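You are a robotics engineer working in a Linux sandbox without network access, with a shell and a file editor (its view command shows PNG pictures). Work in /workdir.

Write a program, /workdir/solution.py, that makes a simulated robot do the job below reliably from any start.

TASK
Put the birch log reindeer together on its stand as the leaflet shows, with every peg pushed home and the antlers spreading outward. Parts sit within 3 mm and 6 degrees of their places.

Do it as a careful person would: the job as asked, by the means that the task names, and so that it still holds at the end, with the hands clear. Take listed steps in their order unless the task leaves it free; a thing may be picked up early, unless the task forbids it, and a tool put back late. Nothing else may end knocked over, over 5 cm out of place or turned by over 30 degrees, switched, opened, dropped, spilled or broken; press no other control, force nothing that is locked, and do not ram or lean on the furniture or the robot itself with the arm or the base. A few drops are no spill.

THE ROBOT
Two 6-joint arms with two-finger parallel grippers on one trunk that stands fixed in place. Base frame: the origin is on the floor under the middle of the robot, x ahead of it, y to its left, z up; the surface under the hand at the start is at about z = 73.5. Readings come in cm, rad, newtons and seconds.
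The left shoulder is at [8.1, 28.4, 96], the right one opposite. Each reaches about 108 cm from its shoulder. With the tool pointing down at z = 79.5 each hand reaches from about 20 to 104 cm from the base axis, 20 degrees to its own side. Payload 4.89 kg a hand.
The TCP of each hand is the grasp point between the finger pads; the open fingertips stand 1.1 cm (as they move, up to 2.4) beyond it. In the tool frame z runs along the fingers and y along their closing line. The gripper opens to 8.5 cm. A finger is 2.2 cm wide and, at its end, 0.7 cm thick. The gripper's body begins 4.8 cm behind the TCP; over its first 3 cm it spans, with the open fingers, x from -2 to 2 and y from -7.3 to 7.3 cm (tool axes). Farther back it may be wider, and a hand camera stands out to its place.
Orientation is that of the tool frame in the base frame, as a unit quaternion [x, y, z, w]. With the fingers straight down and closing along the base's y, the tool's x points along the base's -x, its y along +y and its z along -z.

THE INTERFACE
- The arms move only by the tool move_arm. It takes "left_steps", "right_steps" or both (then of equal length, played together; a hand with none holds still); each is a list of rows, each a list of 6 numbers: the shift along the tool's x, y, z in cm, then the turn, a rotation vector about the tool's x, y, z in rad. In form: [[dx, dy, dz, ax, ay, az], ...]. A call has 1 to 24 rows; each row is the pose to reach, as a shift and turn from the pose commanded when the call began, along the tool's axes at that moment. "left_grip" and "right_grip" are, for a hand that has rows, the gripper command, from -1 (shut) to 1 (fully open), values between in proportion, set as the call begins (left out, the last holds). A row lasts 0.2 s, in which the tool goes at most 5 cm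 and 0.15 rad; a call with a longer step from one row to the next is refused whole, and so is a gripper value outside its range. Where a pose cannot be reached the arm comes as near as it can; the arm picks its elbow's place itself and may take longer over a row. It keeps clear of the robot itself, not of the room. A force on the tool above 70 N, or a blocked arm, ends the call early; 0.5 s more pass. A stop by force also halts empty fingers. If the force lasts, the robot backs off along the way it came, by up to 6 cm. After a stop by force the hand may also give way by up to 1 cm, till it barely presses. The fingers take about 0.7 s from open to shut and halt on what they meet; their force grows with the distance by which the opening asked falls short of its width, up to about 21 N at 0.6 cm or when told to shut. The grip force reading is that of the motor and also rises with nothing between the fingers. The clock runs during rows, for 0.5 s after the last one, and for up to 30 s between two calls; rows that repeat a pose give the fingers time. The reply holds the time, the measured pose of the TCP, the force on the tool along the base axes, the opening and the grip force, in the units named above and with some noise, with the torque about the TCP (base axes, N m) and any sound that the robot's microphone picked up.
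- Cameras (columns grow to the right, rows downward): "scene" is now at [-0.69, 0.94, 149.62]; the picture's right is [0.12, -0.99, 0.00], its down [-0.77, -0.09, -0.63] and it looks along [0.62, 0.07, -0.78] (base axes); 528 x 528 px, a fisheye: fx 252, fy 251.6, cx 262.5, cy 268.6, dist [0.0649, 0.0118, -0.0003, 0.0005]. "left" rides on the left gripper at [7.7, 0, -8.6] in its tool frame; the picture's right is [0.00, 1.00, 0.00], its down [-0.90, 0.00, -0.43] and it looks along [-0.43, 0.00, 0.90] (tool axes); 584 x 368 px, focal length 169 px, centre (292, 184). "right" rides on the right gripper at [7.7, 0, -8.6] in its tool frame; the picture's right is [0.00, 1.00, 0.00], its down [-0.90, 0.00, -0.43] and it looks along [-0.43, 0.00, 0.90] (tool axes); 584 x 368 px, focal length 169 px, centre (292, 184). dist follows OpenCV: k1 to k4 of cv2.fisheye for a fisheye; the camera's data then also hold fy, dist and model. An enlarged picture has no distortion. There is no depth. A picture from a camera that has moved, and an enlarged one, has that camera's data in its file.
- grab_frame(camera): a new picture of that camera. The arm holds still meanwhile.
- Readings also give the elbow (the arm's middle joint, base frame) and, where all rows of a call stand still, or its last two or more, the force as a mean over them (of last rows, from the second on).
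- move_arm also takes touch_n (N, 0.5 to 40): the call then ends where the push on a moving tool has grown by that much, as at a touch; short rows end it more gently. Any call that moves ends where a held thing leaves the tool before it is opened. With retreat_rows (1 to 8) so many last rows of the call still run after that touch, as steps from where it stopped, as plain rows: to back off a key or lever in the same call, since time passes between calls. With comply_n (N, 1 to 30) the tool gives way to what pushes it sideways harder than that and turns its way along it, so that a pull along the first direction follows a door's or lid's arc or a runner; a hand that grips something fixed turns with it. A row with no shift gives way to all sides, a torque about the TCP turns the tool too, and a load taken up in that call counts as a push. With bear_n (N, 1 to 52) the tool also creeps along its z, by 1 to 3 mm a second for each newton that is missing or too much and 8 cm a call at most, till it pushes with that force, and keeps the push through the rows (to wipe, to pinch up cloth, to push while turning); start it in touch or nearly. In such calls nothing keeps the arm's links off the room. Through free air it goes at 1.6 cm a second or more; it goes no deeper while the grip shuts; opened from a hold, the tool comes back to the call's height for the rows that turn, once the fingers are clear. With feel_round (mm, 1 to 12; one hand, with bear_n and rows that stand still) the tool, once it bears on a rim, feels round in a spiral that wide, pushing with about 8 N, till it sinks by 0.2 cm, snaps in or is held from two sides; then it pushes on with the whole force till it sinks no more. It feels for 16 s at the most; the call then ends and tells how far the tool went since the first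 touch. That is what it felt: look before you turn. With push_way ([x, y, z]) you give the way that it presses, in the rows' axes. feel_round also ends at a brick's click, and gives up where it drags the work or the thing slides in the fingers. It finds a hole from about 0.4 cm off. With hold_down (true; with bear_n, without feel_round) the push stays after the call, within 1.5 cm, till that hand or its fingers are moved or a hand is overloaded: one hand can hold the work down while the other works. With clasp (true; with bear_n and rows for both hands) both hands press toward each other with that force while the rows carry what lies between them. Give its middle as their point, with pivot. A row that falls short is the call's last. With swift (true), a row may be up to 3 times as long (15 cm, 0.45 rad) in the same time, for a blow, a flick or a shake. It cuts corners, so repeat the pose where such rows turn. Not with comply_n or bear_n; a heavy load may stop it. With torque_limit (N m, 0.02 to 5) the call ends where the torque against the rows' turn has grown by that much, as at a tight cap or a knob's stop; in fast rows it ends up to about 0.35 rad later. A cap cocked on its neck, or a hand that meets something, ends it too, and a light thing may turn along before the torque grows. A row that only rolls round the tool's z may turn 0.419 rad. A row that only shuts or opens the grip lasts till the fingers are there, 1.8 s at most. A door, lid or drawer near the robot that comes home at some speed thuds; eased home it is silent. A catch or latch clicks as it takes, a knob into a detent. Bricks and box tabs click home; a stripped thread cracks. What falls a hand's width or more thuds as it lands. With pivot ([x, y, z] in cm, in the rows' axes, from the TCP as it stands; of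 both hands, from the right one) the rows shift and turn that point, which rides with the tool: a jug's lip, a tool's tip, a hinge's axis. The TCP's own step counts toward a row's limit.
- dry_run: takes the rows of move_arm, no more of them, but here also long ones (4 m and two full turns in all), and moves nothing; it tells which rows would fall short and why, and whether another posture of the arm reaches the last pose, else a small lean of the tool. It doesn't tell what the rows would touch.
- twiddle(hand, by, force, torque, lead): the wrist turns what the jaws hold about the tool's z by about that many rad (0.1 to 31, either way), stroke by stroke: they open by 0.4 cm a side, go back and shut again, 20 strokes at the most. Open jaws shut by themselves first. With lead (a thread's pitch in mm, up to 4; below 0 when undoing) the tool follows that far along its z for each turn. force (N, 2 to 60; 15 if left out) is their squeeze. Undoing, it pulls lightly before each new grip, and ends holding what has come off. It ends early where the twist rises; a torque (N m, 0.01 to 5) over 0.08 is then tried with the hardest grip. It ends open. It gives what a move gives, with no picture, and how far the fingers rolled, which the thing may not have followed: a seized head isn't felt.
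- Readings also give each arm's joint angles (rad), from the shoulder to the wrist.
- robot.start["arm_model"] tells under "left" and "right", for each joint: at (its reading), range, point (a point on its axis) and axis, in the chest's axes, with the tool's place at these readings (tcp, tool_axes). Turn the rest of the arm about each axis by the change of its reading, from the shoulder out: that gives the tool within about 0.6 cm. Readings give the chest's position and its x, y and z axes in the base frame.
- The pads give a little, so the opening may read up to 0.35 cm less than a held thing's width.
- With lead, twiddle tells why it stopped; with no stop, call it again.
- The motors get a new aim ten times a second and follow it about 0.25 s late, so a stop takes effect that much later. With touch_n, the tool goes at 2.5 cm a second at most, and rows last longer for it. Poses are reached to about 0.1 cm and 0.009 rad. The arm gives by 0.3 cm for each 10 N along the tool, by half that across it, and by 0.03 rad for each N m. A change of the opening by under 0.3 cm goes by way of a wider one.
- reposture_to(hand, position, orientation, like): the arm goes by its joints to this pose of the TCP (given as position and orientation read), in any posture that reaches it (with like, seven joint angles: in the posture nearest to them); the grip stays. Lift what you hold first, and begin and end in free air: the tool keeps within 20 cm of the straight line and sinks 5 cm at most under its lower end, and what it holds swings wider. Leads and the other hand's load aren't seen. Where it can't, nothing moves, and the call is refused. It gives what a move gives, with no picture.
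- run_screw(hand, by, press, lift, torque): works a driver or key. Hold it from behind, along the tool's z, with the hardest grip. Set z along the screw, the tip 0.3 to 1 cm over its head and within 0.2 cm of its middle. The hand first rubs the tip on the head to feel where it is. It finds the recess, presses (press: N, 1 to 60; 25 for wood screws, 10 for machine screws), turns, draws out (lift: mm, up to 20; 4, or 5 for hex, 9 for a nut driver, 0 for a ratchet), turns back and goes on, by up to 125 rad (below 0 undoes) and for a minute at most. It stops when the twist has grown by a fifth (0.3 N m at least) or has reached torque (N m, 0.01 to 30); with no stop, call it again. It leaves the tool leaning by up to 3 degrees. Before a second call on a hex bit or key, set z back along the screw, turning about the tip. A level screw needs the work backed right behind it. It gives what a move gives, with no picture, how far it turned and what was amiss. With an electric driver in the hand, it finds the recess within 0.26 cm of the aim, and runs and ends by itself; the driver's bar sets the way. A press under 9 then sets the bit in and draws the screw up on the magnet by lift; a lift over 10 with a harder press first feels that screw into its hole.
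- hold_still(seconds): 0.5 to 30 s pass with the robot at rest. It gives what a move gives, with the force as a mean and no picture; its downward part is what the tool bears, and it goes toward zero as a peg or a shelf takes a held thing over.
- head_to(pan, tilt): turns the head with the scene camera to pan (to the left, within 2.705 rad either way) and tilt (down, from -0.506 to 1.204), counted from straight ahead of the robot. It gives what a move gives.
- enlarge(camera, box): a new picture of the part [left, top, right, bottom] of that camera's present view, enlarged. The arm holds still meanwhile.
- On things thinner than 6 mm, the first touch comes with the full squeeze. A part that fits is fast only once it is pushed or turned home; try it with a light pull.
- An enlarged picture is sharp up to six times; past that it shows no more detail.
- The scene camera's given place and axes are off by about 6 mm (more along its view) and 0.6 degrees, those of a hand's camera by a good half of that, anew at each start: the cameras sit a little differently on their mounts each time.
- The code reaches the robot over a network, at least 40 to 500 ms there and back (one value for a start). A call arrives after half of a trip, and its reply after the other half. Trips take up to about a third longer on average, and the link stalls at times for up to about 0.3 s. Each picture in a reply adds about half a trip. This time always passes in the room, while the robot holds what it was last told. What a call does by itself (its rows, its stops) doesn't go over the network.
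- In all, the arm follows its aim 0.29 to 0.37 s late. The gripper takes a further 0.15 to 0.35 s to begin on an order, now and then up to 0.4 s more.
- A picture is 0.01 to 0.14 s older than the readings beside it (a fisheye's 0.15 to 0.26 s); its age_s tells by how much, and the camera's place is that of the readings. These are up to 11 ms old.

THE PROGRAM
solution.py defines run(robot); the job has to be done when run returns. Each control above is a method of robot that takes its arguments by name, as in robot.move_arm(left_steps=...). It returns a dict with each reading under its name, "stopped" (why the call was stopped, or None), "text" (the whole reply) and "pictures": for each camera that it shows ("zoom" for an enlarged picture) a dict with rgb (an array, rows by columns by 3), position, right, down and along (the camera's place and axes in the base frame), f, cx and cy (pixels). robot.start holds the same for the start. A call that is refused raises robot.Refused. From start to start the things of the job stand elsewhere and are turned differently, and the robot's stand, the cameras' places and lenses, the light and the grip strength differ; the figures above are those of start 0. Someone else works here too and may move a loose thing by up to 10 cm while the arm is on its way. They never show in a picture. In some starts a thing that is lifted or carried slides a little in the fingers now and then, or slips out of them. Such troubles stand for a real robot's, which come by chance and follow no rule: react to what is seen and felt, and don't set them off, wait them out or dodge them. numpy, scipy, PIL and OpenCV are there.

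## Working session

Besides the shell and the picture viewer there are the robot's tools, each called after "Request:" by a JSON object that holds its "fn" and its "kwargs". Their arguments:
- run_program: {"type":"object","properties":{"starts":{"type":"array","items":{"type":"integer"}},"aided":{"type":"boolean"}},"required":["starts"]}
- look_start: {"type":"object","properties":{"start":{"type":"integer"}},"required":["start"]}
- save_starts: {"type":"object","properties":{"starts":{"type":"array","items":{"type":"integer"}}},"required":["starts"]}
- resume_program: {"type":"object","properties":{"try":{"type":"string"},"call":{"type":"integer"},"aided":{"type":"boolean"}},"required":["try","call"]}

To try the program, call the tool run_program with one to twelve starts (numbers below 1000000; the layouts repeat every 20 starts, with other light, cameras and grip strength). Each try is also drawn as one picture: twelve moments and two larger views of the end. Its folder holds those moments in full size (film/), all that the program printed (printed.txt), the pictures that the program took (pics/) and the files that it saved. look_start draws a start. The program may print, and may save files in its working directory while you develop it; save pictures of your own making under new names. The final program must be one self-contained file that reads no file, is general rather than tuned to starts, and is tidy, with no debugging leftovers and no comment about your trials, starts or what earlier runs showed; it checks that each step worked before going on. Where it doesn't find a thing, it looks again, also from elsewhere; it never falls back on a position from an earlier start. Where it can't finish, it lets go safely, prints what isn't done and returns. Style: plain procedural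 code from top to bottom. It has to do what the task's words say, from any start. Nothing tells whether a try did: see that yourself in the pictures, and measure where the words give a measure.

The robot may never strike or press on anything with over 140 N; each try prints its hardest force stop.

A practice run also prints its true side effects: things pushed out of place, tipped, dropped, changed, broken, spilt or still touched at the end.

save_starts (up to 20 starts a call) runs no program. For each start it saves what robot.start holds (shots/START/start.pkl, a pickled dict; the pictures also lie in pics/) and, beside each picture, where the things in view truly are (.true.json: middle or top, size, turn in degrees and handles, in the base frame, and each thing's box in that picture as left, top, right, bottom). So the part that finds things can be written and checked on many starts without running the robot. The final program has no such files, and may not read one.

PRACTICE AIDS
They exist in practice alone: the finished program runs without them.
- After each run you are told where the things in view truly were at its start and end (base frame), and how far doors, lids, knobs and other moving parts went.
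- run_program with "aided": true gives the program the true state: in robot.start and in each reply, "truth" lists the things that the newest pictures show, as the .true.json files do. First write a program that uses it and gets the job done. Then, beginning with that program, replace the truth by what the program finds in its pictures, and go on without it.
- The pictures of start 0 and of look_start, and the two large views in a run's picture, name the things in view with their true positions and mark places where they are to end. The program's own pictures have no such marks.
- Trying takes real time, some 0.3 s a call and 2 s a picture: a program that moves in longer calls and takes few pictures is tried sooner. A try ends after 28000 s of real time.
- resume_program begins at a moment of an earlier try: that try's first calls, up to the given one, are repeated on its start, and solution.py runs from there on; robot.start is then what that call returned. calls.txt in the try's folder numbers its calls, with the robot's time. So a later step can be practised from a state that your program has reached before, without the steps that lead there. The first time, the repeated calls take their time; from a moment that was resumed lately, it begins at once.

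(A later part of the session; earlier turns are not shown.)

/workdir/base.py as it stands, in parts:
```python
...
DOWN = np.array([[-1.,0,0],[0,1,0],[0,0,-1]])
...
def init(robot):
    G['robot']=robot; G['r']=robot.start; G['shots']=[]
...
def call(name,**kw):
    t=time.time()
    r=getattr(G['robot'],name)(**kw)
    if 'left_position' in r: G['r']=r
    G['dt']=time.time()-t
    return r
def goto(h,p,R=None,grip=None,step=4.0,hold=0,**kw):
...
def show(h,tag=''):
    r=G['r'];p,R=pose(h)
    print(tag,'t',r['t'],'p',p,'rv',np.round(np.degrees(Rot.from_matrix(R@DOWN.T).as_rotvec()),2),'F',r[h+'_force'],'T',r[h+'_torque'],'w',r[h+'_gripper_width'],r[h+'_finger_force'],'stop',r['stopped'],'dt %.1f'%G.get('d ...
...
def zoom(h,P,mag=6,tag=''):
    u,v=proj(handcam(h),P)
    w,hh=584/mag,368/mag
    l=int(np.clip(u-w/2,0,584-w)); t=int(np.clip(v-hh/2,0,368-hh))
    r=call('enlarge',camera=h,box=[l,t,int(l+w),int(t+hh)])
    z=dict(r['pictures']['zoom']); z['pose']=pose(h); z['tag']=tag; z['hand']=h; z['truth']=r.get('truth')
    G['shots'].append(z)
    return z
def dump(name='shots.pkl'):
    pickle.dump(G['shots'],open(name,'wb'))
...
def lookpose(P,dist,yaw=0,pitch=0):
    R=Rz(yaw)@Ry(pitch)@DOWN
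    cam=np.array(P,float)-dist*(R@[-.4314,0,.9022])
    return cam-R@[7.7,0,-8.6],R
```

```bash
cd /workdir; R=$(ls -d runs/* | tail -1); ls $R $R/pics; cat $R/printed.txt | cut -c1-400
```

```text
runs/003_start0:
calls.txt
film
film.png
pics
printed.txt
shots.pkl
solution.py

runs/003_start0/pics:
000_left.json
000_left.png
000_right.json
000_right.png
000_scene.json
000_scene.png
005_zoom.json
005_zoom.png
006_zoom.json
006_zoom.png
008_zoom.json
008_zoom.png
009_zoom.json
009_zoom.png
012_zoom.json
012_zoom.png
013_zoom.json
013_zoom.png
015_zoom.json
015_zoom.png
018_zoom.json
018_zoom.png
020_zoom.json
020_zoom.png
022_zoom.json
022_zoom.png
025_zoom.json
025_zoom.png
027_zoom.json
027_zoom.png
029_zoom.json
029_zoom.png
032_zoom.json
032_zoom.png
035_zoom.json
035_zoom.png
038_zoom.json
038_zoom.png
040_zoom.json
040_zoom.png
043_zoom.json
043_zoom.png
045_zoom.json
045_zoom.png
048_zoom.json
048_zoom.png
050_zoom.json
050_zoom.png
052_zoom.json
052_zoom.png
055_zoom.json
055_zoom.png
 t 1.4 p [ 45.05 -15.    99.87] rv [-0.11 -0.11  0.  ] F [-0.4, 0.6, 0.7] T [0.0, 0.01, -0.03] w 8.54 0.0 stop None dt 1.5
t: 1.4
left_position: [54.59, 35.92, 107.42]
left_orientation: [0.0, 1.0, 0.0, 0.0]
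left_force: [-0.4, 0.2, -0.1]
left_torque: [0.03, 0.03, 0.01]
left_gripper_width: 8.52
left_finger_force: 0.1
left_joint angles: [-0.152, -0.035, 0.0, 1.782, 1.747, 1.571, -0.152]
left_elbow: [4.5, 41.5, 138.83]
right_position: [45.05, -15.0, 99.87]
right_orientation: [0.0, 1.0, -0.001, 0.001]
right_force: [-0.4, 0.6, 0.7]
right_torque: [0.0, 0.01, -0.03]
right_gripper_width: 8.54
right_finger_force: 0.0
right_joint angles: [0.319, -0.021, 0.0, 1.969, 1.948, 1.573, 0.319]
right_elbow: [5.0, -41.81, 138.7]
right joints allow a turn about the tool's z of: [2.618, -3.316]
chest position: [-0.03, 0.0, 96.0]
chest axes: [[1.0, 0.0, 0.0], [0.0, 1.0, 0.0], [0.0, 0.0, 1.0]]
head pan, tilt: [0.119, 0.89]
dict_keys(['stopped', 'text', 't', 'left_position', 'left_orientation', 'left_force', 'left_torque', 'left_gripper_width', 'left_finger_force', 'left_joint angles', 'left_elbow', 'right_position', 'right_orientation', 'right_force', 'right_torque', 'right_gripper_width', 'right_finger_force', 'right_joint angles', 'right_elbow', "right joints allow a turn about the tool's z of", 'chest position', 
 t 2.9 p [ 44.92  45.01 105.02] rv [-0.11 -0.11  0.  ] F [-0.4, 0.7, -0.2] T [0.0, 0.01, 0.02] w 8.52 0.1 stop None dt 1.5
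 t 5.2 p [41.45 10.01 85.85] rv [-0.23  0.    0.  ] F [-0.1, -0.8, -0.6] T [-0.01, 0.02, 0.0] w 8.54 0.0 stop None dt 2.2
[41.572 10.    85.844]
zoom dt 1.9969942569732666 {'position': array([33.73, 10.08, 94.61]), 'right': array([-1.0e-04,  1.0e+00, -2.4e-03]), 'down': array([0.9022, 0.0012, 0.4313]), 'along': array([ 0.4313, -0.002 , -0.9022]), 'f': 422.6, 'cx': 293.3, 'cy': 182.7, 'age_s': 0.035, 'pose': (array([41.45, 10.01, 85.85]), array([[-1.        ,  0.        ,  0.        ],
       [ 0.        ,  0.999992  , -0.00399998],
       [-0.        , -0.00399998, -0.999992  ]])), 'tag': 'stand', 'hand': 'right'} (368, 584, 3)
 t 7.9 p [42.05  9.13 86.  ] rv [ 0.24  0.   59.9 ] F [0.1, -0.3, -0.5] T [0.04, 0.02, -0.01] w 8.54 0.0 stop None dt 2.2
[42.036       9.19632843 85.844     ]
zoom dt 1.3197910785675049 {'position': array([38.15,  2.52, 94.73]), 'right': array([-0.8655,  0.5009,  0.0018]), 'down': array([0.4524, 0.7802, 0.432 ]), 'along': array([ 0.215 ,  0.3747, -0.9019]), 'f': 422.6, 'cx': 293.3, 'cy': 185.3, 'age_s': 0.034, 'pose': (array([42.05,  9.13, 86.  ]), array([[-0.50148004, -0.86516691, -0.00199808],
       [-0.86516691,  0.50147203,  0.0034676 ],
       [-0.00199808,  0.0034676 , -0.99999199]])), 'tag': 'stand', 'hand': 'right'} (368, 584, 3)
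 t 11.9 p [42.08 10.85 85.79] rv [ -0.12   0.   -59.75] F [-0.2, -0.5, 0.0] T [0.01, 0.0, -0.01] w 8.54 0.1 stop None dt 3.1
[42.036      10.80367157 85.844     ]
zoom dt 1.672292709350586 {'position': array([38.12, 17.54, 94.57]), 'right': array([ 0.8631,  0.5049, -0.001 ]), 'down': array([ 0.4559, -0.7785,  0.4314]), 'along': array([ 0.2171, -0.3729, -0.9022]), 'f': 422.6, 'cx': 295.8, 'cy': 185.3, 'age_s': 0.038, 'pose': (array([42.08, 10.85, 85.79]), array([[-5.03840175e-01,  8.63796322e-01, -9.96304869e-04],
       [ 8.63796322e-01,  5.03838174e-01, -1.73453077e-03],
       [-9.96304869e-04, -1.73453077e-03, -9.99997999e-01]])), 'tag': 'stand', 'hand': 'right'} (368, 584, 3)
 t 14.5 p [47.66 -7.57 92.19] rv [ 0.23 -0.11 -0.23] F [-0.2, 0.2, 1.2] T [0.04, 0.0, 0.04] w 8.54 0.0 stop None dt 2.1
 t 17.0 p [48.73 -5.87 92.25] rv [ -0.24  -0.12 -59.75] F [0.7, 0.5, 0.2] T [0.01, -0.02, -0.01] w 8.54 0.2 stop None dt 2.1
 t 19.4 p [ 28.71 -27.63  88.21] rv [ 0.34 -0.23 -0.11] F [0.4, -0.5, -0.3] T [0.01, -0.02, -0.02] w 8.54 0.0 stop None dt 2.0
 t 21.9 p [ 29.84 -25.99  88.24] rv [ -0.24  -0.12 -60.1 ] F [-0.2, 0.2, -0.7] T [-0.01, -0.01, 0.03] w 8.54 0.1 stop None dt 1.8
 t 24.4 p [ 33.7  -18.02  90.2 ] rv [-0.11  0.23 -0.23] F [0.3, -0.4, -0.2] T [-0.01, 0.02, 0.01] w 8.54 0.0 stop None dt 1.8
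 t 26.9 p [ 34.54 -16.45  90.24] rv [  0.12   0.   -59.84] F [0.6, 0.5, -0.1] T [0.01, 0.04, -0.03] w 8.54 0.0 stop None dt 1.8
 t 29.3 p [33.66 -7.5  87.38] rv [0.23 0.11 0.34] F [1.0, -0.6, 0.2] T [0.03, 0.01, 0.0] w 8.54 0.0 stop None dt 1.8
 t 31.8 p [34.65 -5.94 87.17] rv [ -0.12  -0.36 -60.26] F [-0.5, 0.0, -1.4] T [0.03, -0.01, 0.01] w 8.54 0.0 stop None dt 1.8
 t 36.0 p [53.8  41.89 89.18] rv [0.   0.23 0.  ] F [0.0, 0.2, 0.6] T [-0.02, -0.02, 0.0] w 8.52 0.1 stop None dt 1.7
 t 38.5 p [54.78 40.36 89.32] rv [ 0.   -0.12 60.1 ] F [-0.5, 0.1, -0.5] T [-0.01, 0.01, -0.03] w 8.52 0.0 stop None dt 2.4
 t 42.4 p [54.64 43.41 89.24] rv [ -0.12   0.   -60.26] F [-0.3, 0.7, 0.0] T [-0.01, -0.02, -0.01] w 8.52 0.0 stop None dt 2.6
 t 44.8 p [44.63 27.19 88.27] rv [ 0.23 -0.46  0.  ] F [0.2, -0.8, 0.7] T [0.01, 0.0, 0.01] w 8.52 0.0 stop None dt 2.0
 t 47.3 p [45.36 25.67 88.13] rv [-0.12  0.24 60.16] F [0.4, 0.2, -1.1] T [0.01, 0.01, 0.01] w 8.52 0.0 stop None dt 1.9
 t 51.2 p [45.4  28.72 88.25] rv [ -0.24  -0.12 -60.  ] F [1.0, -0.2, -0.1] T [-0.01, -0.01, -0.04] w 8.52 0.0 stop None dt 3.0
 t 53.7 p [33.66 40.99 88.31] rv [0.23 0.23 0.11] F [-0.3, -0.1, 1.1] T [0.0, -0.02, -0.02] w 8.52 0.1 stop None dt 2.2
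 t 56.1 p [34.67 39.51 88.31] rv [ 0.   -0.12 59.9 ] F [0.6, 0.0, -0.1] T [-0.01, -0.02, 0.0] w 8.52 0.1 stop None dt 2.3
 t 60.0 p [34.52 42.5  88.24] rv [ -0.24  -0.12 -60.  ] F [-0.3, 0.5, -0.1] T [-0.01, 0.0, -0.03] w 8.52 0.1 stop None dt 3.5
```

```bash
cd /workdir; cat > ms.py <<'EOF'
import sys,pickle,numpy as np
from PIL import Image, ImageDraw
sh=pickle.load(open(sys.argv[1],'rb'))
idx=eval(sys.argv[2]); cols=int(sys.argv[3]) if len(sys.argv)>3 else 3
sc=float(sys.argv[4]) if len(sys.argv)>4 else 1
ims=[]
for i in idx:
    im=Image.fromarray(sh[i]['rgb']); 
    if sc!=1: im=im.resize((int(im.width*sc),int(im.height*sc)),Image.LANCZOS)
    ImageDraw.Draw(im).text((3,3),f"{i} {sh[i].get('tag','')}",fill=(0,255,255)); ims.append(im)
w=max(i.width for i in ims);h=max(i.height for i in ims)
M=Image.new('RGB',(w*cols,h*((len(ims)+cols-1)//cols)))
for k,i in enumerate(ims): M.paste(i,((k%cols)*w,(k//cols)*h))
M.save(sys.argv[5] if len(sys.argv)>5 else 'pics/a.png')
EOF
python3 ms.py runs/003_start0/shots.pkl "range(0,12)" 3 1 pics/a.png;python3 ms.py runs/003_start0/shots.pkl "range(12,23)" 3 1 pics/b.png
```

```text
(no output)
```

View /workdir/pics/a.png

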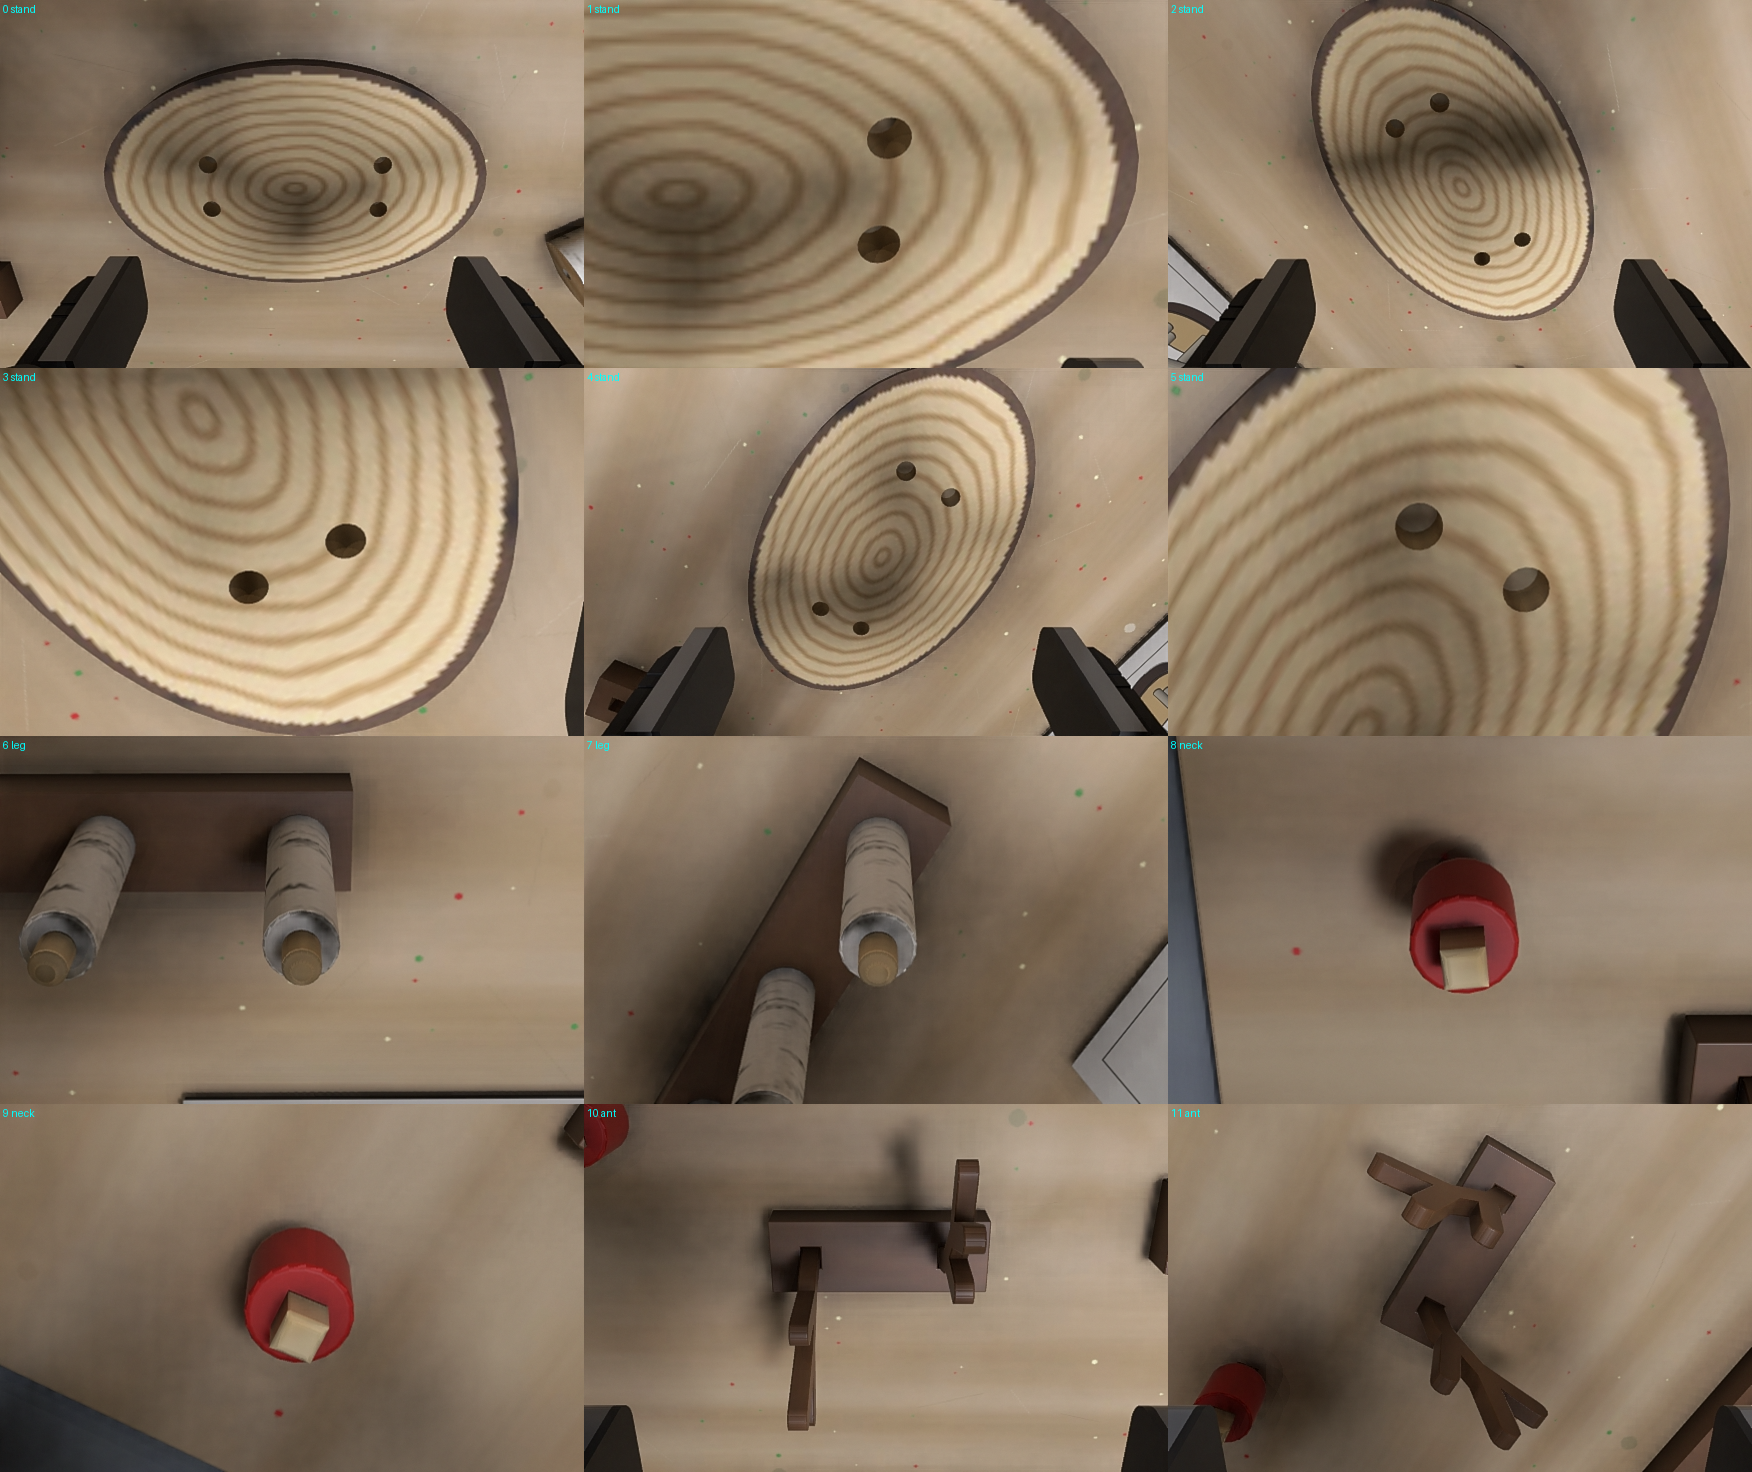

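View /workdir/pics/b.png

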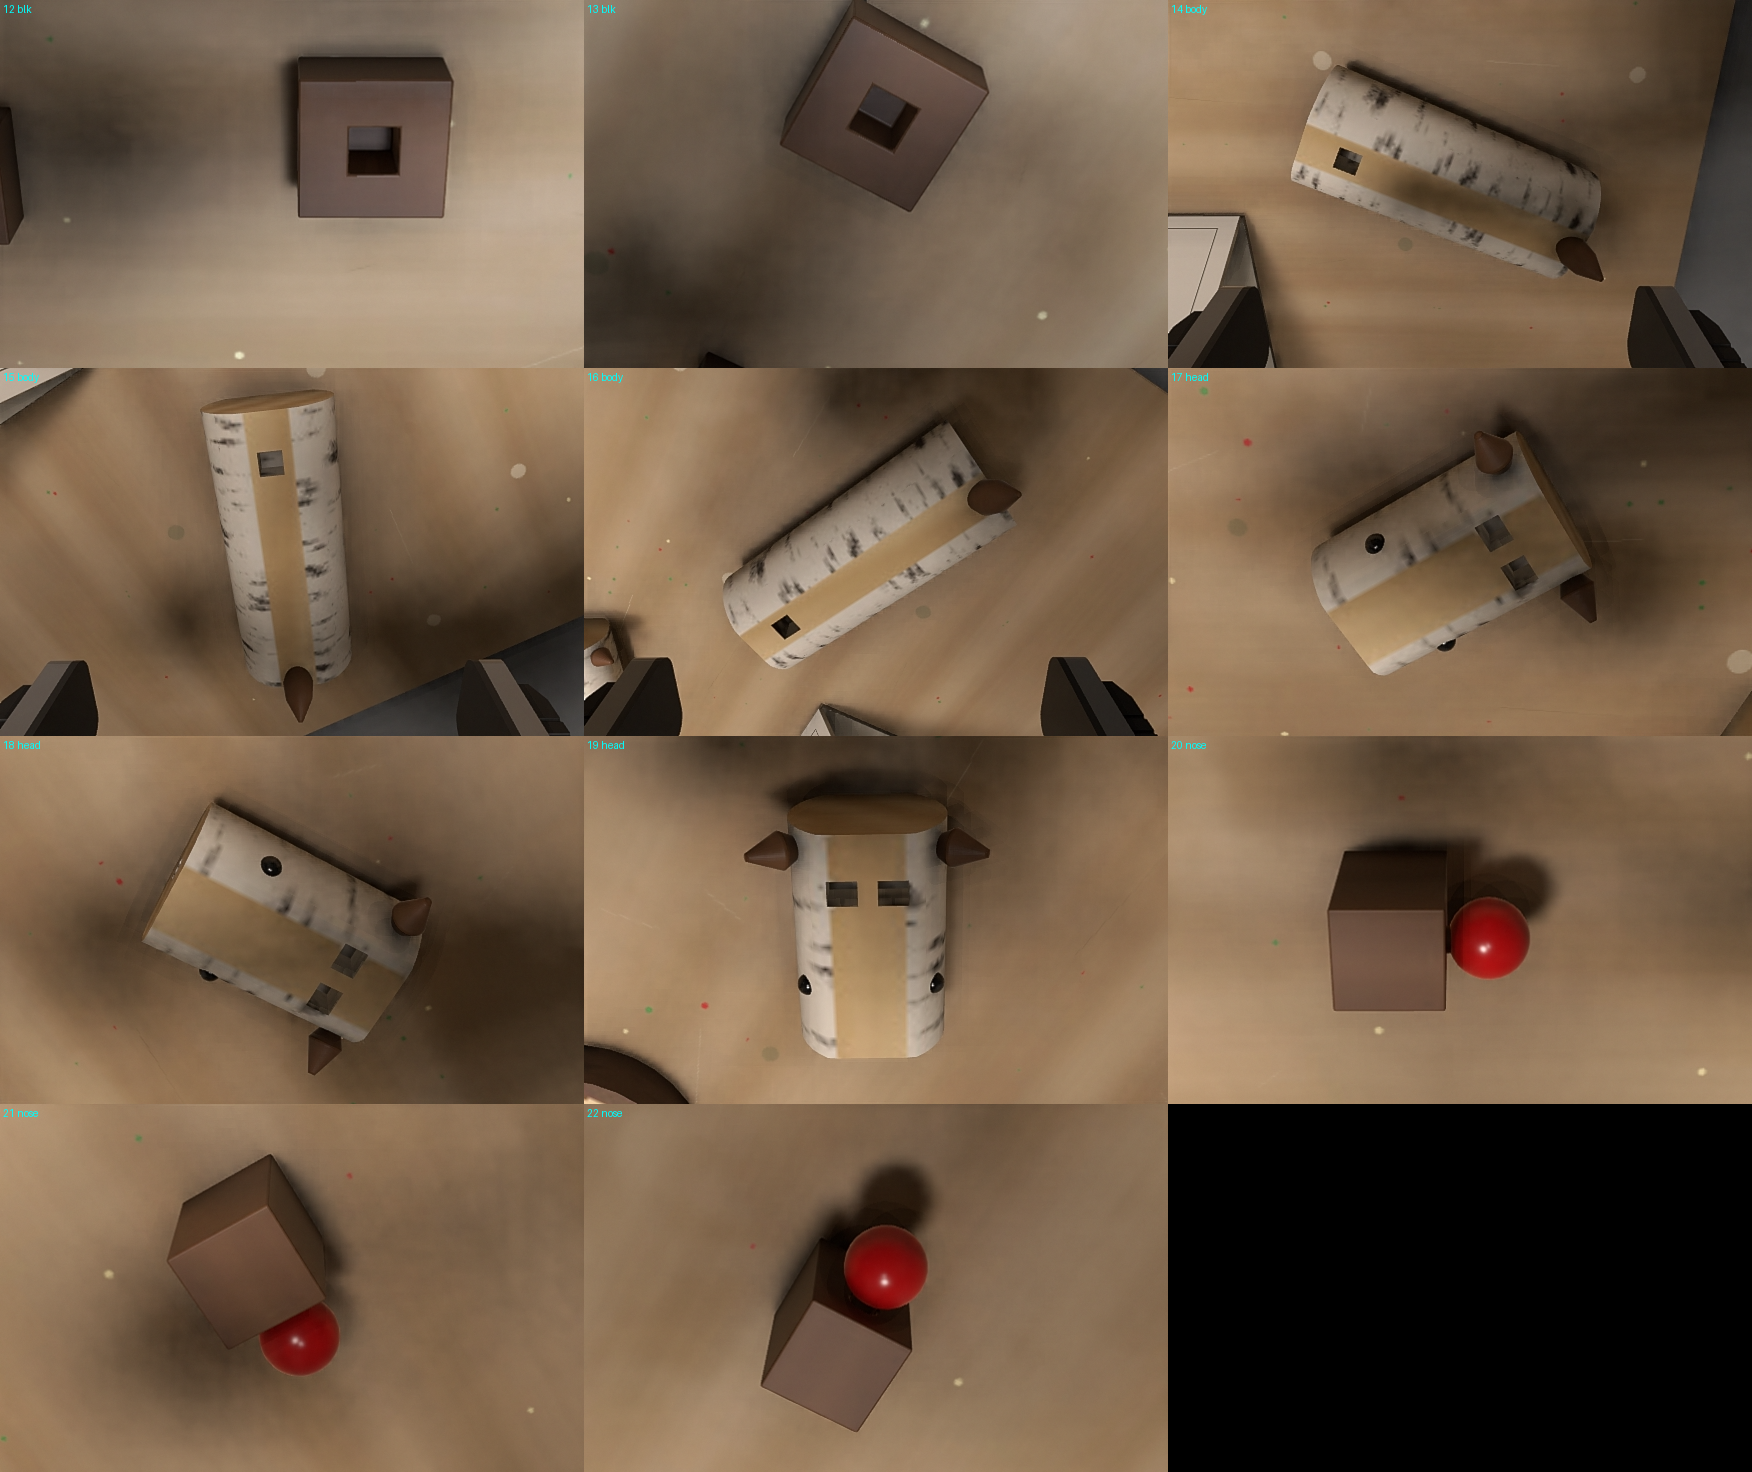

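```bash
cd /workdir; grep dict_keys runs/003_start0/printed.txt; cat runs/003_start0/calls.txt | head -12; python3 -c "
import scipy, cv2, numpy, sys; print(scipy.__version__, cv2.__version__, numpy.__version__, sys.version)"; pip list 2>/dev/null | head -40; cat runs/003_start0/pics/006_zoom.json; for s in 0 1 2 3 4 5; do cat shots/$s/pics/000_left.json; echo;  cat shots/$s/pics/000_right.json; echo; cat shots/$s/pics/000_scene.json; echo; done
```

```text
dict_keys(['stopped', 'text', 't', 'left_position', 'left_orientation', 'left_force', 'left_torque', 'left_gripper_width', 'left_finger_force', 'left_joint angles', 'left_elbow', 'right_position', 'right_orientation', 'right_force', 'right_torque', 'right_gripper_width', 'right_finger_force', 'right_joint angles', 'right_elbow', "right joints allow a turn about the tool's z of", 'chest position', 'chest axes', 'head pan, tilt', 'truth', 'pictures']) dict_keys([])
1 1.4 s move_arm
2 2.9 s move_arm
3 5.2 s move_arm
4 5.3 s enlarge
5 5.5 s enlarge
6 7.9 s move_arm
7 7.9 s enlarge
8 8.1 s enlarge
9 11.9 s move_arm
10 12.0 s enlarge
11 12.1 s enlarge
12 14.5 s move_arm
1.16.1 4.12.0 2.3.5 3.13.15 (main, Aug  5 2026, 12:25:43) [GCC 15.3.0]
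{"position": [33.72, 10.05, 94.61], "right": [-0.0001, 1.0, -0.0008], "down": [0.9021, 0.0005, 0.4315], "along": [0.4315, -0.0006, -0.9021], "f": 1016.4, "cx": 90.3, "cy": 181.0, "age_s": 0.041}{"position": [46.85, 35.95, 116.02], "right": [-0.0005, 1.0, 0.0002], "down": [0.9022, 0.0004, 0.4314], "along": [0.4314, 0.0003, -0.9022], "f": 168.8, "cx": 292.0, "cy": 184.0, "age_s": 0.047}
{"position": [45.62, -17.11, 116.79], "right": [-0.0, 1.0, 0.0001], "down": [0.9022, 0.0001, 0.4313], "along": [0.4313, 0.0, -0.9022], "f": 168.8, "cx": 292.0, "cy": 184.0, "age_s": 0.026}
{"position": [-0.69, 0.94, 149.62], "right": [0.1184, -0.993, 0.0], "down": [-0.7722, -0.0921, -0.6287], "along": [0.6243, 0.0744, -0.7776], "f": 252.0, "cx": 262.5, "cy": 268.6, "fy": 251.6, "dist": [0.0649, 0.0118, -0.0003, 0.0005], "model": "fisheye", "age_s": 0.244}
{"position": [51.56, 21.64, 113.47], "right": [0.0004, 1.0, -0.0008], "down": [0.9028, -0.0, 0.43], "along": [0.43, -0.001, -0.9028], "f": 168.8, "cx": 292.0, "cy": 184.0, "age_s": 0.046}
{"position": [51.09, -27.71, 113.12], "right": [0.0008, 1.0, -0.0006], "down": [0.9029, -0.0005, 0.4299], "along": [0.4299, -0.0009, -0.9029], "f": 168.8, "cx": 292.0, "cy": 184.0, "age_s": 0.032}
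{"position": [-1.44, -1.39, 148.8], "right": [-0.1913, -0.9815, 0.0], "down": [-0.8242, 0.1607, -0.543], "along": [0.533, -0.1039, -0.8397], "f": 252.0, "cx": 262.5, "cy": 268.6, "fy": 251.6, "dist": [0.0649, 0.0118, -0.0003, 0.0005], "model": "fisheye", "age_s": 0.162}
{"position": [54.43, 14.13, 112.06], "right": [-0.0009, 1.0, -0.0005], "down": [0.9023, 0.001, 0.4312], "along": [0.4312, -0.0001, -0.9023], "f": 168.8, "cx": 292.0, "cy": 184.0, "age_s": 0.054}
{"position": [46.5, -37.13, 107.27], "right": [-0.0011, 1.0, -0.0004], "down": [0.9023, 0.0012, 0.4311], "along": [0.4311, 0.0001, -0.9023], "f": 168.8, "cx": 292.0, "cy": 184.0, "age_s": 0.035}
{"position": [-0.05, 1.78, 150.82], "right": [0.2041, -0.979, 0.0], "down": [-0.6645, -0.1385, -0.7344], "along": [0.7189, 0.1499, -0.6788], "f": 252.0, "cx": 262.5, "cy": 268.6, "fy": 251.6, "dist": [0.0649, 0.0118, -0.0003, 0.0005], "model": "fisheye", "age_s": 0.216}
{"position": [51.89, 13.9, 115.37], "right": [-0.0005, 1.0, -0.0011], "down": [0.9027, 0.0009, 0.4302], "along": [0.4302, -0.0009, -0.9027], "f": 168.8, "cx": 292.0, "cy": 184.0, "age_s": 0.041}
{"position": [49.01, -45.06, 114.89], "right": [-0.0003, 1.0, -0.0009], "down": [0.9026, 0.0007, 0.4304], "along": [0.4304, -0.0007, -0.9026], "f": 168.8, "cx": 292.0, "cy": 184.0, "age_s": 0.036}
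{"position": [-1.66, -0.13, 148.43], "right": [-0.0178, -0.9998, 0.0], "down": [-0.8668, 0.0154, -0.4983], "along": [0.4983, -0.0089, -0.867], "f": 252.0, "cx": 262.5, "cy": 268.6, "fy": 251.6, "dist": [0.0649, 0.0118, -0.0003, 0.0005], "model": "fisheye", "age_s": 0.214}
{"position": [61.16, 31.84, 109.23], "right": [-0.0007, 1.0, -0.0001], "down": [0.9032, 0.0007, 0.4293], "along": [0.4293, 0.0003, -0.9032], "f": 168.8, "cx": 292.0, "cy": 184.0, "age_s": 0.086}
{"position": [45.82, -16.9, 114.85], "right": [-0.0003, 1.0, 0.0008], "down": [0.9029, -0.0001, 0.4298], "along": [0.4298, 0.0009, -0.9029], "f": 168.8, "cx": 292.0, "cy": 184.0, "age_s": 0.094}
{"position": [-0.83, 0.31, 149.36], "right": [0.0387, -0.9993, 0.0], "down": [-0.797, -0.0309, -0.6031], "along": [0.6027, 0.0234, -0.7976], "f": 252.0, "cx": 262.5, "cy": 268.6, "fy": 251.6, "dist": [0.0649, 0.0118, -0.0003, 0.0005], "model": "fisheye", "age_s": 0.174}
{"position": [46.57, 14.18, 113.78], "right": [0.0009, 1.0, -0.0009], "down": [0.9016, -0.0005, 0.4326], "along": [0.4326, -0.0013, -0.9016], "f": 168.8, "cx": 292.0, "cy": 184.0, "age_s": 0.033}
{"position": [58.09, -46.01, 110.83], "right": [0.0021, 1.0, -0.0004], "down": [0.9014, -0.0017, 0.4329], "along": [0.4329, -0.0012, -0.9014], "f": 168.8, "cx": 292.0, "cy": 184.0, "age_s": 0.027}
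{"position": [-1.22, 1.89, 149.17], "right": [0.2472, -0.969, 0.0], "down": [-0.7868, -0.2007, -0.5837], "along": [0.5656, 0.1443, -0.812], "f": 252.0, "cx": 262.5, "cy": 268.6, "fy": 251.6, "dist": [0.0649, 0.0118, -0.0003, 0.0005], "model": "fisheye", "age_s": 0.199}
```

```bash
cd /workdir; cat > exp.py <<'EOF'
def rel(h,rows,**kw):
    return call('move_arm',**{h+'_steps':[list(map(float,r)) for r in rows]},**kw)
def run(robot):
    init(robot)
    S=np.array([42.5,10,76.4])
    goto('right',[45,-15,100],DOWN)
    goto('left',[45,45,105],DOWN)
    for yaw,pitch in ((0,0),(70,0),(0,25),(0,-25),(-70,0),(-120,0),(-70,-25)):
        p,R=lookpose(S,21,yaw,pitch); goto('right',p,R); show('right')
        zoom('right',S,4.5,'cal')
    goto('right',[42.5,0,90],DOWN); show('right','fine')
    r=call('hold_still',seconds=1); show('right','hold')
    for d in ([.05,0,0],[.05,0,0],[.05,0,0],[-.05,0,0],[-.05,0,0],[-.05,0,0],[0,.05,0],[0,.05,0],[0,-.05,0],[0,-.05,0],[0,0,.05],[0,0,.05],[0,0,-.05],[0,0,-.05],[3,0,0],[-3,0,0],[0,3,0],[0,-3,0],[0,0,3],[0,0,-3]):
        rel('right',[d+[0,0,0]]); show('right',str(d))
    for tag,P,yaw,m,d in (('leg',[49.6,-7.5,79.5],0,3.5,24),('ant',[35.5,-18,78.5],90,3.5,22),('ant',[33.4,-15.5,78.5],-90,3.5,22),('neck',[30.6,-27.6,76.6],60,6,22)):
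        goto('right',[40,-20,100])
        p,R=lookpose(P,d,yaw,-40); p0=p+[0,0,10]
        goto('right',p0,R);goto('right',p,R); show('right',tag); zoom('right',P,m,tag)
        goto('right',p0,R)
    goto('right',[40,-30,105],DOWN)
    for yaw,pitch in ((0,0),(-70,0),(0,25),(0,-25),(70,0),(120,0),(70,-25)):
        p,R=lookpose(S,21,yaw,pitch); goto('left',p,R); show('left')
        zoom('left',S,4.5,'cal')
    goto('left',[45,30,100],DOWN)
    for tag,P,yaw,m,d in (('body',[55.6,41.9,77.5],-24,3.5,24),('head',[46.3,27.2,76],-59,6,22),('head',[46.3,27.2,76],31,6,22),('head',[46.3,27.2,76],121,6,22),('nose',[35.5,41.2,76.7],-20,6,22)):
        p,R=lookpose(P,d,yaw,-40); p0=p+[0,0,10]
        goto('left',p0,R);goto('left',p,R); show('left',tag); zoom('left',P,m,tag)
        goto('left',p0,R)
    dump()
EOF
cat base.py exp.py > solution.py
```

```text
(no output)
```

Request:
{"fn": "run_program", "kwargs": {"starts": [0], "aided": true}}

```text
start 0: the program ran to its end; ended at 115 s after 94 calls; force stops 0; side effects: none; picture: runs/004_start0/film.png
truly, at the start (base frame, cm): birch leg middle [49.6, -7.5, 79.0], turned -90.0 degrees; birch leg middle [49.6, -12.5, 79.0], turned -90.0 degrees; birch leg middle [49.6, -17.5, 79.0], turned -90.0 degrees; birch leg middle [49.6, -22.5, 79.0], turned -90.0 degrees; birch log body middle [55.6, 41.9, 77.4], turned 66.0 degrees; reindeer neck middle [30.6, -27.6, 76.6], turned 95.0 degrees; birch log head middle [46.3, 27.2, 76.0], turned 121.0 degrees; antler middle [33.4, -15.5, 78.3], turned 90.0 degrees; antler middle [37.7, -20.5, 78.3], turned -90.0 degrees; reindeer nose middle [35.5, 41.2, 76.7], turned 90.0 degrees; leaflet middle [67.9, 10.0, 87.7], turned -90.0 degrees; oval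 log stand middle [42.5, 10.0, 75.4], turned -90.0 degrees; reindeer project board middle [49.3, 10.0, 75.6], turned -90.0 degrees
truly, at the end (base frame, cm): birch leg middle [49.6, -7.5, 79.0], turned -90.0 degrees; birch leg middle [49.6, -12.5, 79.0], turned -90.0 degrees; birch leg middle [49.6, -17.5, 79.0], turned -90.0 degrees; birch leg middle [49.6, -22.5, 79.0], turned -90.0 degrees; birch log body middle [55.6, 41.9, 77.4], turned 66.0 degrees; reindeer neck middle [30.6, -27.6, 76.6], turned 95.0 degrees; birch log head middle [46.3, 27.2, 76.0], turned 121.0 degrees; antler middle [33.4, -15.5, 78.3], turned 90.0 degrees; antler middle [37.7, -20.5, 78.3], turned -90.0 degrees; reindeer nose middle [35.5, 41.2, 76.7], turned 90.0 degrees; oval log stand middle [42.5, 10.0, 75.4], turned -90.0 degrees; reindeer project board middle [49.3, 10.0, 75.6], turned -90.0 degrees; leaflet middle [67.9, 10.0, 87.7], turned -90.0 degrees
[0.0, 0.7, 0.2] T [-0.03, 0.0, 0.01] w 8.54 0.2 stop None dt 1.4
[0, -3, 0] t 42.1 p [42.42 -0.16 89.97] rv [ 0.23 -0.11 -0.11] F [-0.1, -0.4, -1.2] T [0.04, 0.03, 0.0] w 8.54 0.1 stop None dt 0.8
[0, 0, 3] t 43.0 p [42.54 -0.13 86.99] rv [ 0.   -0.11 -0.11] F [0.4, 0.1, 0.4] T [0.0, -0.01, -0.05] w 8.54 0.0 stop None dt 0.9
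[0, 0, -3] t 43.9 p [42.58 -0.23 89.98] rv [ 0.11 -0.23 -0.11] F [0.3, -0.3, 0.6] T [0.0, -0.02, 0.0] w 8.54 0.1 stop None dt 0.8
leg t 48.9 p [39.13 -7.48 87.85] rv [  0.12 -40.35  -0.23] F [-0.1, 0.5, -0.2] T [-0.02, 0.02, -0.02] w 8.54 0.1 stop None dt 1.0
ant t 56.4 p [ 35.42 -26.66  85.96] rv [ 31.43 -31.04  86.01] F [0.4, -0.4, -0.4] T [0.04, -0.01, 0.01] w 8.54 0.1 stop None dt 1.1
ant t 63.9 p [ 35.85 -11.57  97.21] rv [ -54.53  -11.43 -151.19] F [0.8, -0.1, -0.1] T [0.04, -0.01, -0.01] w 8.54 0.0 stop None dt 1.5
neck t 70.3 p [ 29.1  -28.65  95.03] rv [ 34.   -28.84  94.86] F [0.7, 0.3, 0.1] T [-0.04, -0.03, 0.01] w 8.54 0.0 stop None dt 1.4
 t 77.7 p [41.05  9.95 86.66] rv [0.23 0.   0.  ] F [-0.4, -0.1, 0.1] T [-0.02, -0.01, 0.01] w 8.52 0.0 stop None dt 2.9
 t 80.3 p [42.21 11.32 86.8 ] rv [ -0.12   0.12 -70.05] F [-0.3, -0.1, -0.1] T [0.0, -0.02, 0.01] w 8.52 0.1 stop None dt 2.2
 t 83.2 p [45.6  10.   86.39] rv [ 0.   24.82  0.23] F [0.0, 0.6, -0.4] T [-0.03, -0.02, 0.0] w 8.52 0.0 stop None dt 2.5
 t 85.5 p [36.92 10.03 85.25] rv [ -0.35 -25.18   0.12] F [0.0, 0.3, 0.4] T [0.04, 0.02, 0.01] w 8.52 0.1 stop None dt 1.9
 t 88.3 p [42.02  8.77 86.64] rv [ 0.37 -0.12 69.8 ] F [-0.1, 0.3, -0.1] T [0.0, 0.0, 0.02] w 8.52 0.0 stop None dt 2.3
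 t 90.6 p [43.18  8.8  86.73] rv [  0.14   0.14 120.25] F [0.6, -0.4, -0.2] T [0.0, -0.03, 0.01] w 8.52 0.1 stop None dt 1.8
 t 92.9 p [40.55  4.65 85.24] rv [ 14.99 -21.74  68.67] F [0.5, 0.4, -0.2] T [0.01, -0.01, 0.0] w 8.52 0.1 stop None dt 2.2
body t 99.2 p [45.91 46.13 85.8 ] rv [ -8.13 -39.23 -23.33] F [0.1, 0.0, 0.3] T [-0.03, -0.02, 0.0] w 8.52 0.0 stop None dt 1.3
head t 103.9 p [41.88 34.56 83.51] rv [-20.75 -36.25 -56.52] F [-0.3, 0.5, -1.0] T [-0.04, -0.01, -0.02] w 8.52 0.0 stop None dt 2.1
head t 107.9 p [41.12 31.45 93.42] rv [-11.99 -38.45 -33.7 ] F [-0.4, -0.3, 0.6] T [-0.03, 0.01, 0.0] w 8.52 0.1 stop None dt 1.2
head t 110.8 p [41.12 31.45 93.42] rv [-11.87 -38.57 -33.59] F [0.8, -0.3, -0.4] T [0.01, 0.0, -0.01] w 8.52 0.1 stop None dt 1.9
nose t 113.7 p [41.12 31.45 93.42] rv [-11.87 -38.57 -33.59] F [0.7, 0.2, 1.1] T [-0.01, -0.03, -0.01] w 8.52 0.1 stop None dt 1.1
```

```bash
cd /workdir; R=$(ls -d runs/* | tail -1); head -32 $R/printed.txt | cut -c1-100; python3 ms.py $R/shots.pkl "[7,8,9,10,18,19,20,21,22]" 3 1 pics/a.png
```

```text
 t 5.3 p [40.99 10.02 86.72] rv [-0.23  0.    0.  ] F [-0.4, 0.4, -0.3] T [-0.01, -0.04, -0.02] w 8.
 t 8.0 p [42.13  8.71 86.83] rv [ 0.12  0.12 69.89] F [0.0, 0.1, 0.7] T [0.01, -0.01, -0.02] w 8.54 
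 t 10.9 p [45.63  9.97 86.33] rv [ 0.35 24.82  0.  ] F [0.1, -0.7, 0.0] T [-0.01, -0.02, 0.0] w 8.54
 t 13.2 p [36.88  9.98 85.28] rv [  0.   -24.96   0.12] F [0.3, -0.5, 0.0] T [-0.01, 0.01, 0.05] w 8
 t 16.1 p [42.06 11.26 86.63] rv [ -0.12   0.   -70.05] F [0.3, -0.8, 0.6] T [0.04, 0.02, 0.01] w 8.
 t 18.4 p [43.18 11.19 86.84] rv [  -0.14   -0.   -120.  ] F [0.1, -0.8, 0.3] T [0.0, 0.02, 0.04] w 
 t 20.8 p [40.51 15.38 85.13] rv [-15.25 -22.01 -68.61] F [-0.4, -1.0, 0.0] T [0.03, -0.02, 0.02] w 
fine t 23.7 p [ 4.251e+01 -8.000e-02  9.003e+01] rv [ 0.23 -0.11  0.  ] F [0.5, 0.1, 0.2] T [0.03, 0
hold t 25.3 p [ 4.252e+01 -7.000e-02  9.002e+01] rv [ 0.11 -0.11 -0.11] F [-0.6, -0.2, -0.3] T [0.0,
[0.05, 0, 0] t 26.2 p [ 4.252e+01 -7.000e-02  9.002e+01] rv [ 0.11 -0.11 -0.11] F [-0.7, 0.5, 0.6] T
[0.05, 0, 0] t 27.1 p [42.41 -0.11 90.01] rv [ 0.11 -0.11 -0.11] F [-0.3, -0.1, -0.2] T [-0.01, 0.0,
[0.05, 0, 0] t 28.1 p [42.3  -0.1  90.04] rv [ 0.11 -0.11 -0.11] F [0.2, 0.1, 0.0] T [-0.03, 0.04, 0
[-0.05, 0, 0] t 29.0 p [ 4.240e+01 -8.000e-02  9.003e+01] rv [ 0.11 -0.11 -0.11] F [0.6, 0.2, -0.6] 
[-0.05, 0, 0] t 29.9 p [ 4.240e+01 -8.000e-02  9.002e+01] rv [ 0.11 -0.11 -0.11] F [0.3, -0.1, 0.8] 
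[-0.05, 0, 0] t 30.9 p [ 4.251e+01 -6.000e-02  9.002e+01] rv [ 0.11 -0.11 -0.11] F [-0.1, -0.5, -0.6
[0, 0.05, 0] t 31.8 p [ 4.251e+01 -6.000e-02  9.001e+01] rv [ 0.11 -0.11 -0.11] F [1.2, 0.0, -0.1] T
[0, 0.05, 0] t 32.7 p [ 4.251e+01 -6.000e-02  9.002e+01] rv [ 0.11 -0.11 -0.11] F [0.0, 0.0, 0.1] T 
[0, -0.05, 0] t 33.7 p [ 4.251e+01 -6.000e-02  9.001e+01] rv [ 0.11 -0.11 -0.11] F [0.1, 0.3, 0.2] T
[0, -0.05, 0] t 34.6 p [42.51 -0.16 90.01] rv [ 0.11 -0.11 -0.11] F [0.6, 0.7, -0.1] T [-0.01, -0.01
[0, 0, 0.05] t 35.5 p [42.5  -0.16 89.93] rv [ 0.11 -0.11 -0.11] F [0.2, -0.3, 0.7] T [0.0, -0.01, -
[0, 0, 0.05] t 36.5 p [42.5  -0.16 89.95] rv [ 0.11 -0.11 -0.11] F [-0.5, -0.3, -0.1] T [-0.02, -0.0
[0, 0, -0.05] t 37.4 p [42.5  -0.16 89.95] rv [ 0.11 -0.11 -0.11] F [-0.7, 0.7, -0.1] T [0.01, 0.01,
[0, 0, -0.05] t 38.3 p [42.5  -0.16 89.95] rv [ 0.11 -0.11 -0.11] F [0.4, 0.2, 0.5] T [0.0, -0.04, 0
[3, 0, 0] t 39.3 p [39.5  -0.14 89.98] rv [ 0.11 -0.34 -0.11] F [0.1, 0.1, 0.2] T [-0.02, -0.01, -0.
[-3, 0, 0] t 40.2 p [42.41 -0.14 89.94] rv [ 0.    0.   -0.11] F [1.1, -0.1, -0.1] T [-0.01, 0.0, -0
[0, 3, 0] t 41.1 p [42.46  2.86 89.96] rv [-0.11 -0.11 -0.11] F [0.0, 0.7, 0.2] T [-0.03, 0.0, 0.01]
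[0, -3, 0] t 42.1 p [42.42 -0.16 89.97] rv [ 0.23 -0.11 -0.11] F [-0.1, -0.4, -1.2] T [0.04, 0.03, 0
[0, 0, 3] t 43.0 p [42.54 -0.13 86.99] rv [ 0.   -0.11 -0.11] F [0.4, 0.1, 0.4] T [0.0, -0.01, -0.05
[0, 0, -3] t 43.9 p [42.58 -0.23 89.98] rv [ 0.11 -0.23 -0.11] F [0.3, -0.3, 0.6] T [0.0, -0.02, 0.0
leg t 48.9 p [39.13 -7.48 87.85] rv [  0.12 -40.35  -0.23] F [-0.1, 0.5, -0.2] T [-0.02, 0.02, -0.02
ant t 56.4 p [ 35.42 -26.66  85.96] rv [ 31.43 -31.04  86.01] F [0.4, -0.4, -0.4] T [0.04, -0.01, 0.
ant t 63.9 p [ 35.85 -11.57  97.21] rv [ -54.53  -11.43 -151.19] F [0.8, -0.1, -0.1] T [0.04, -0.01,
```

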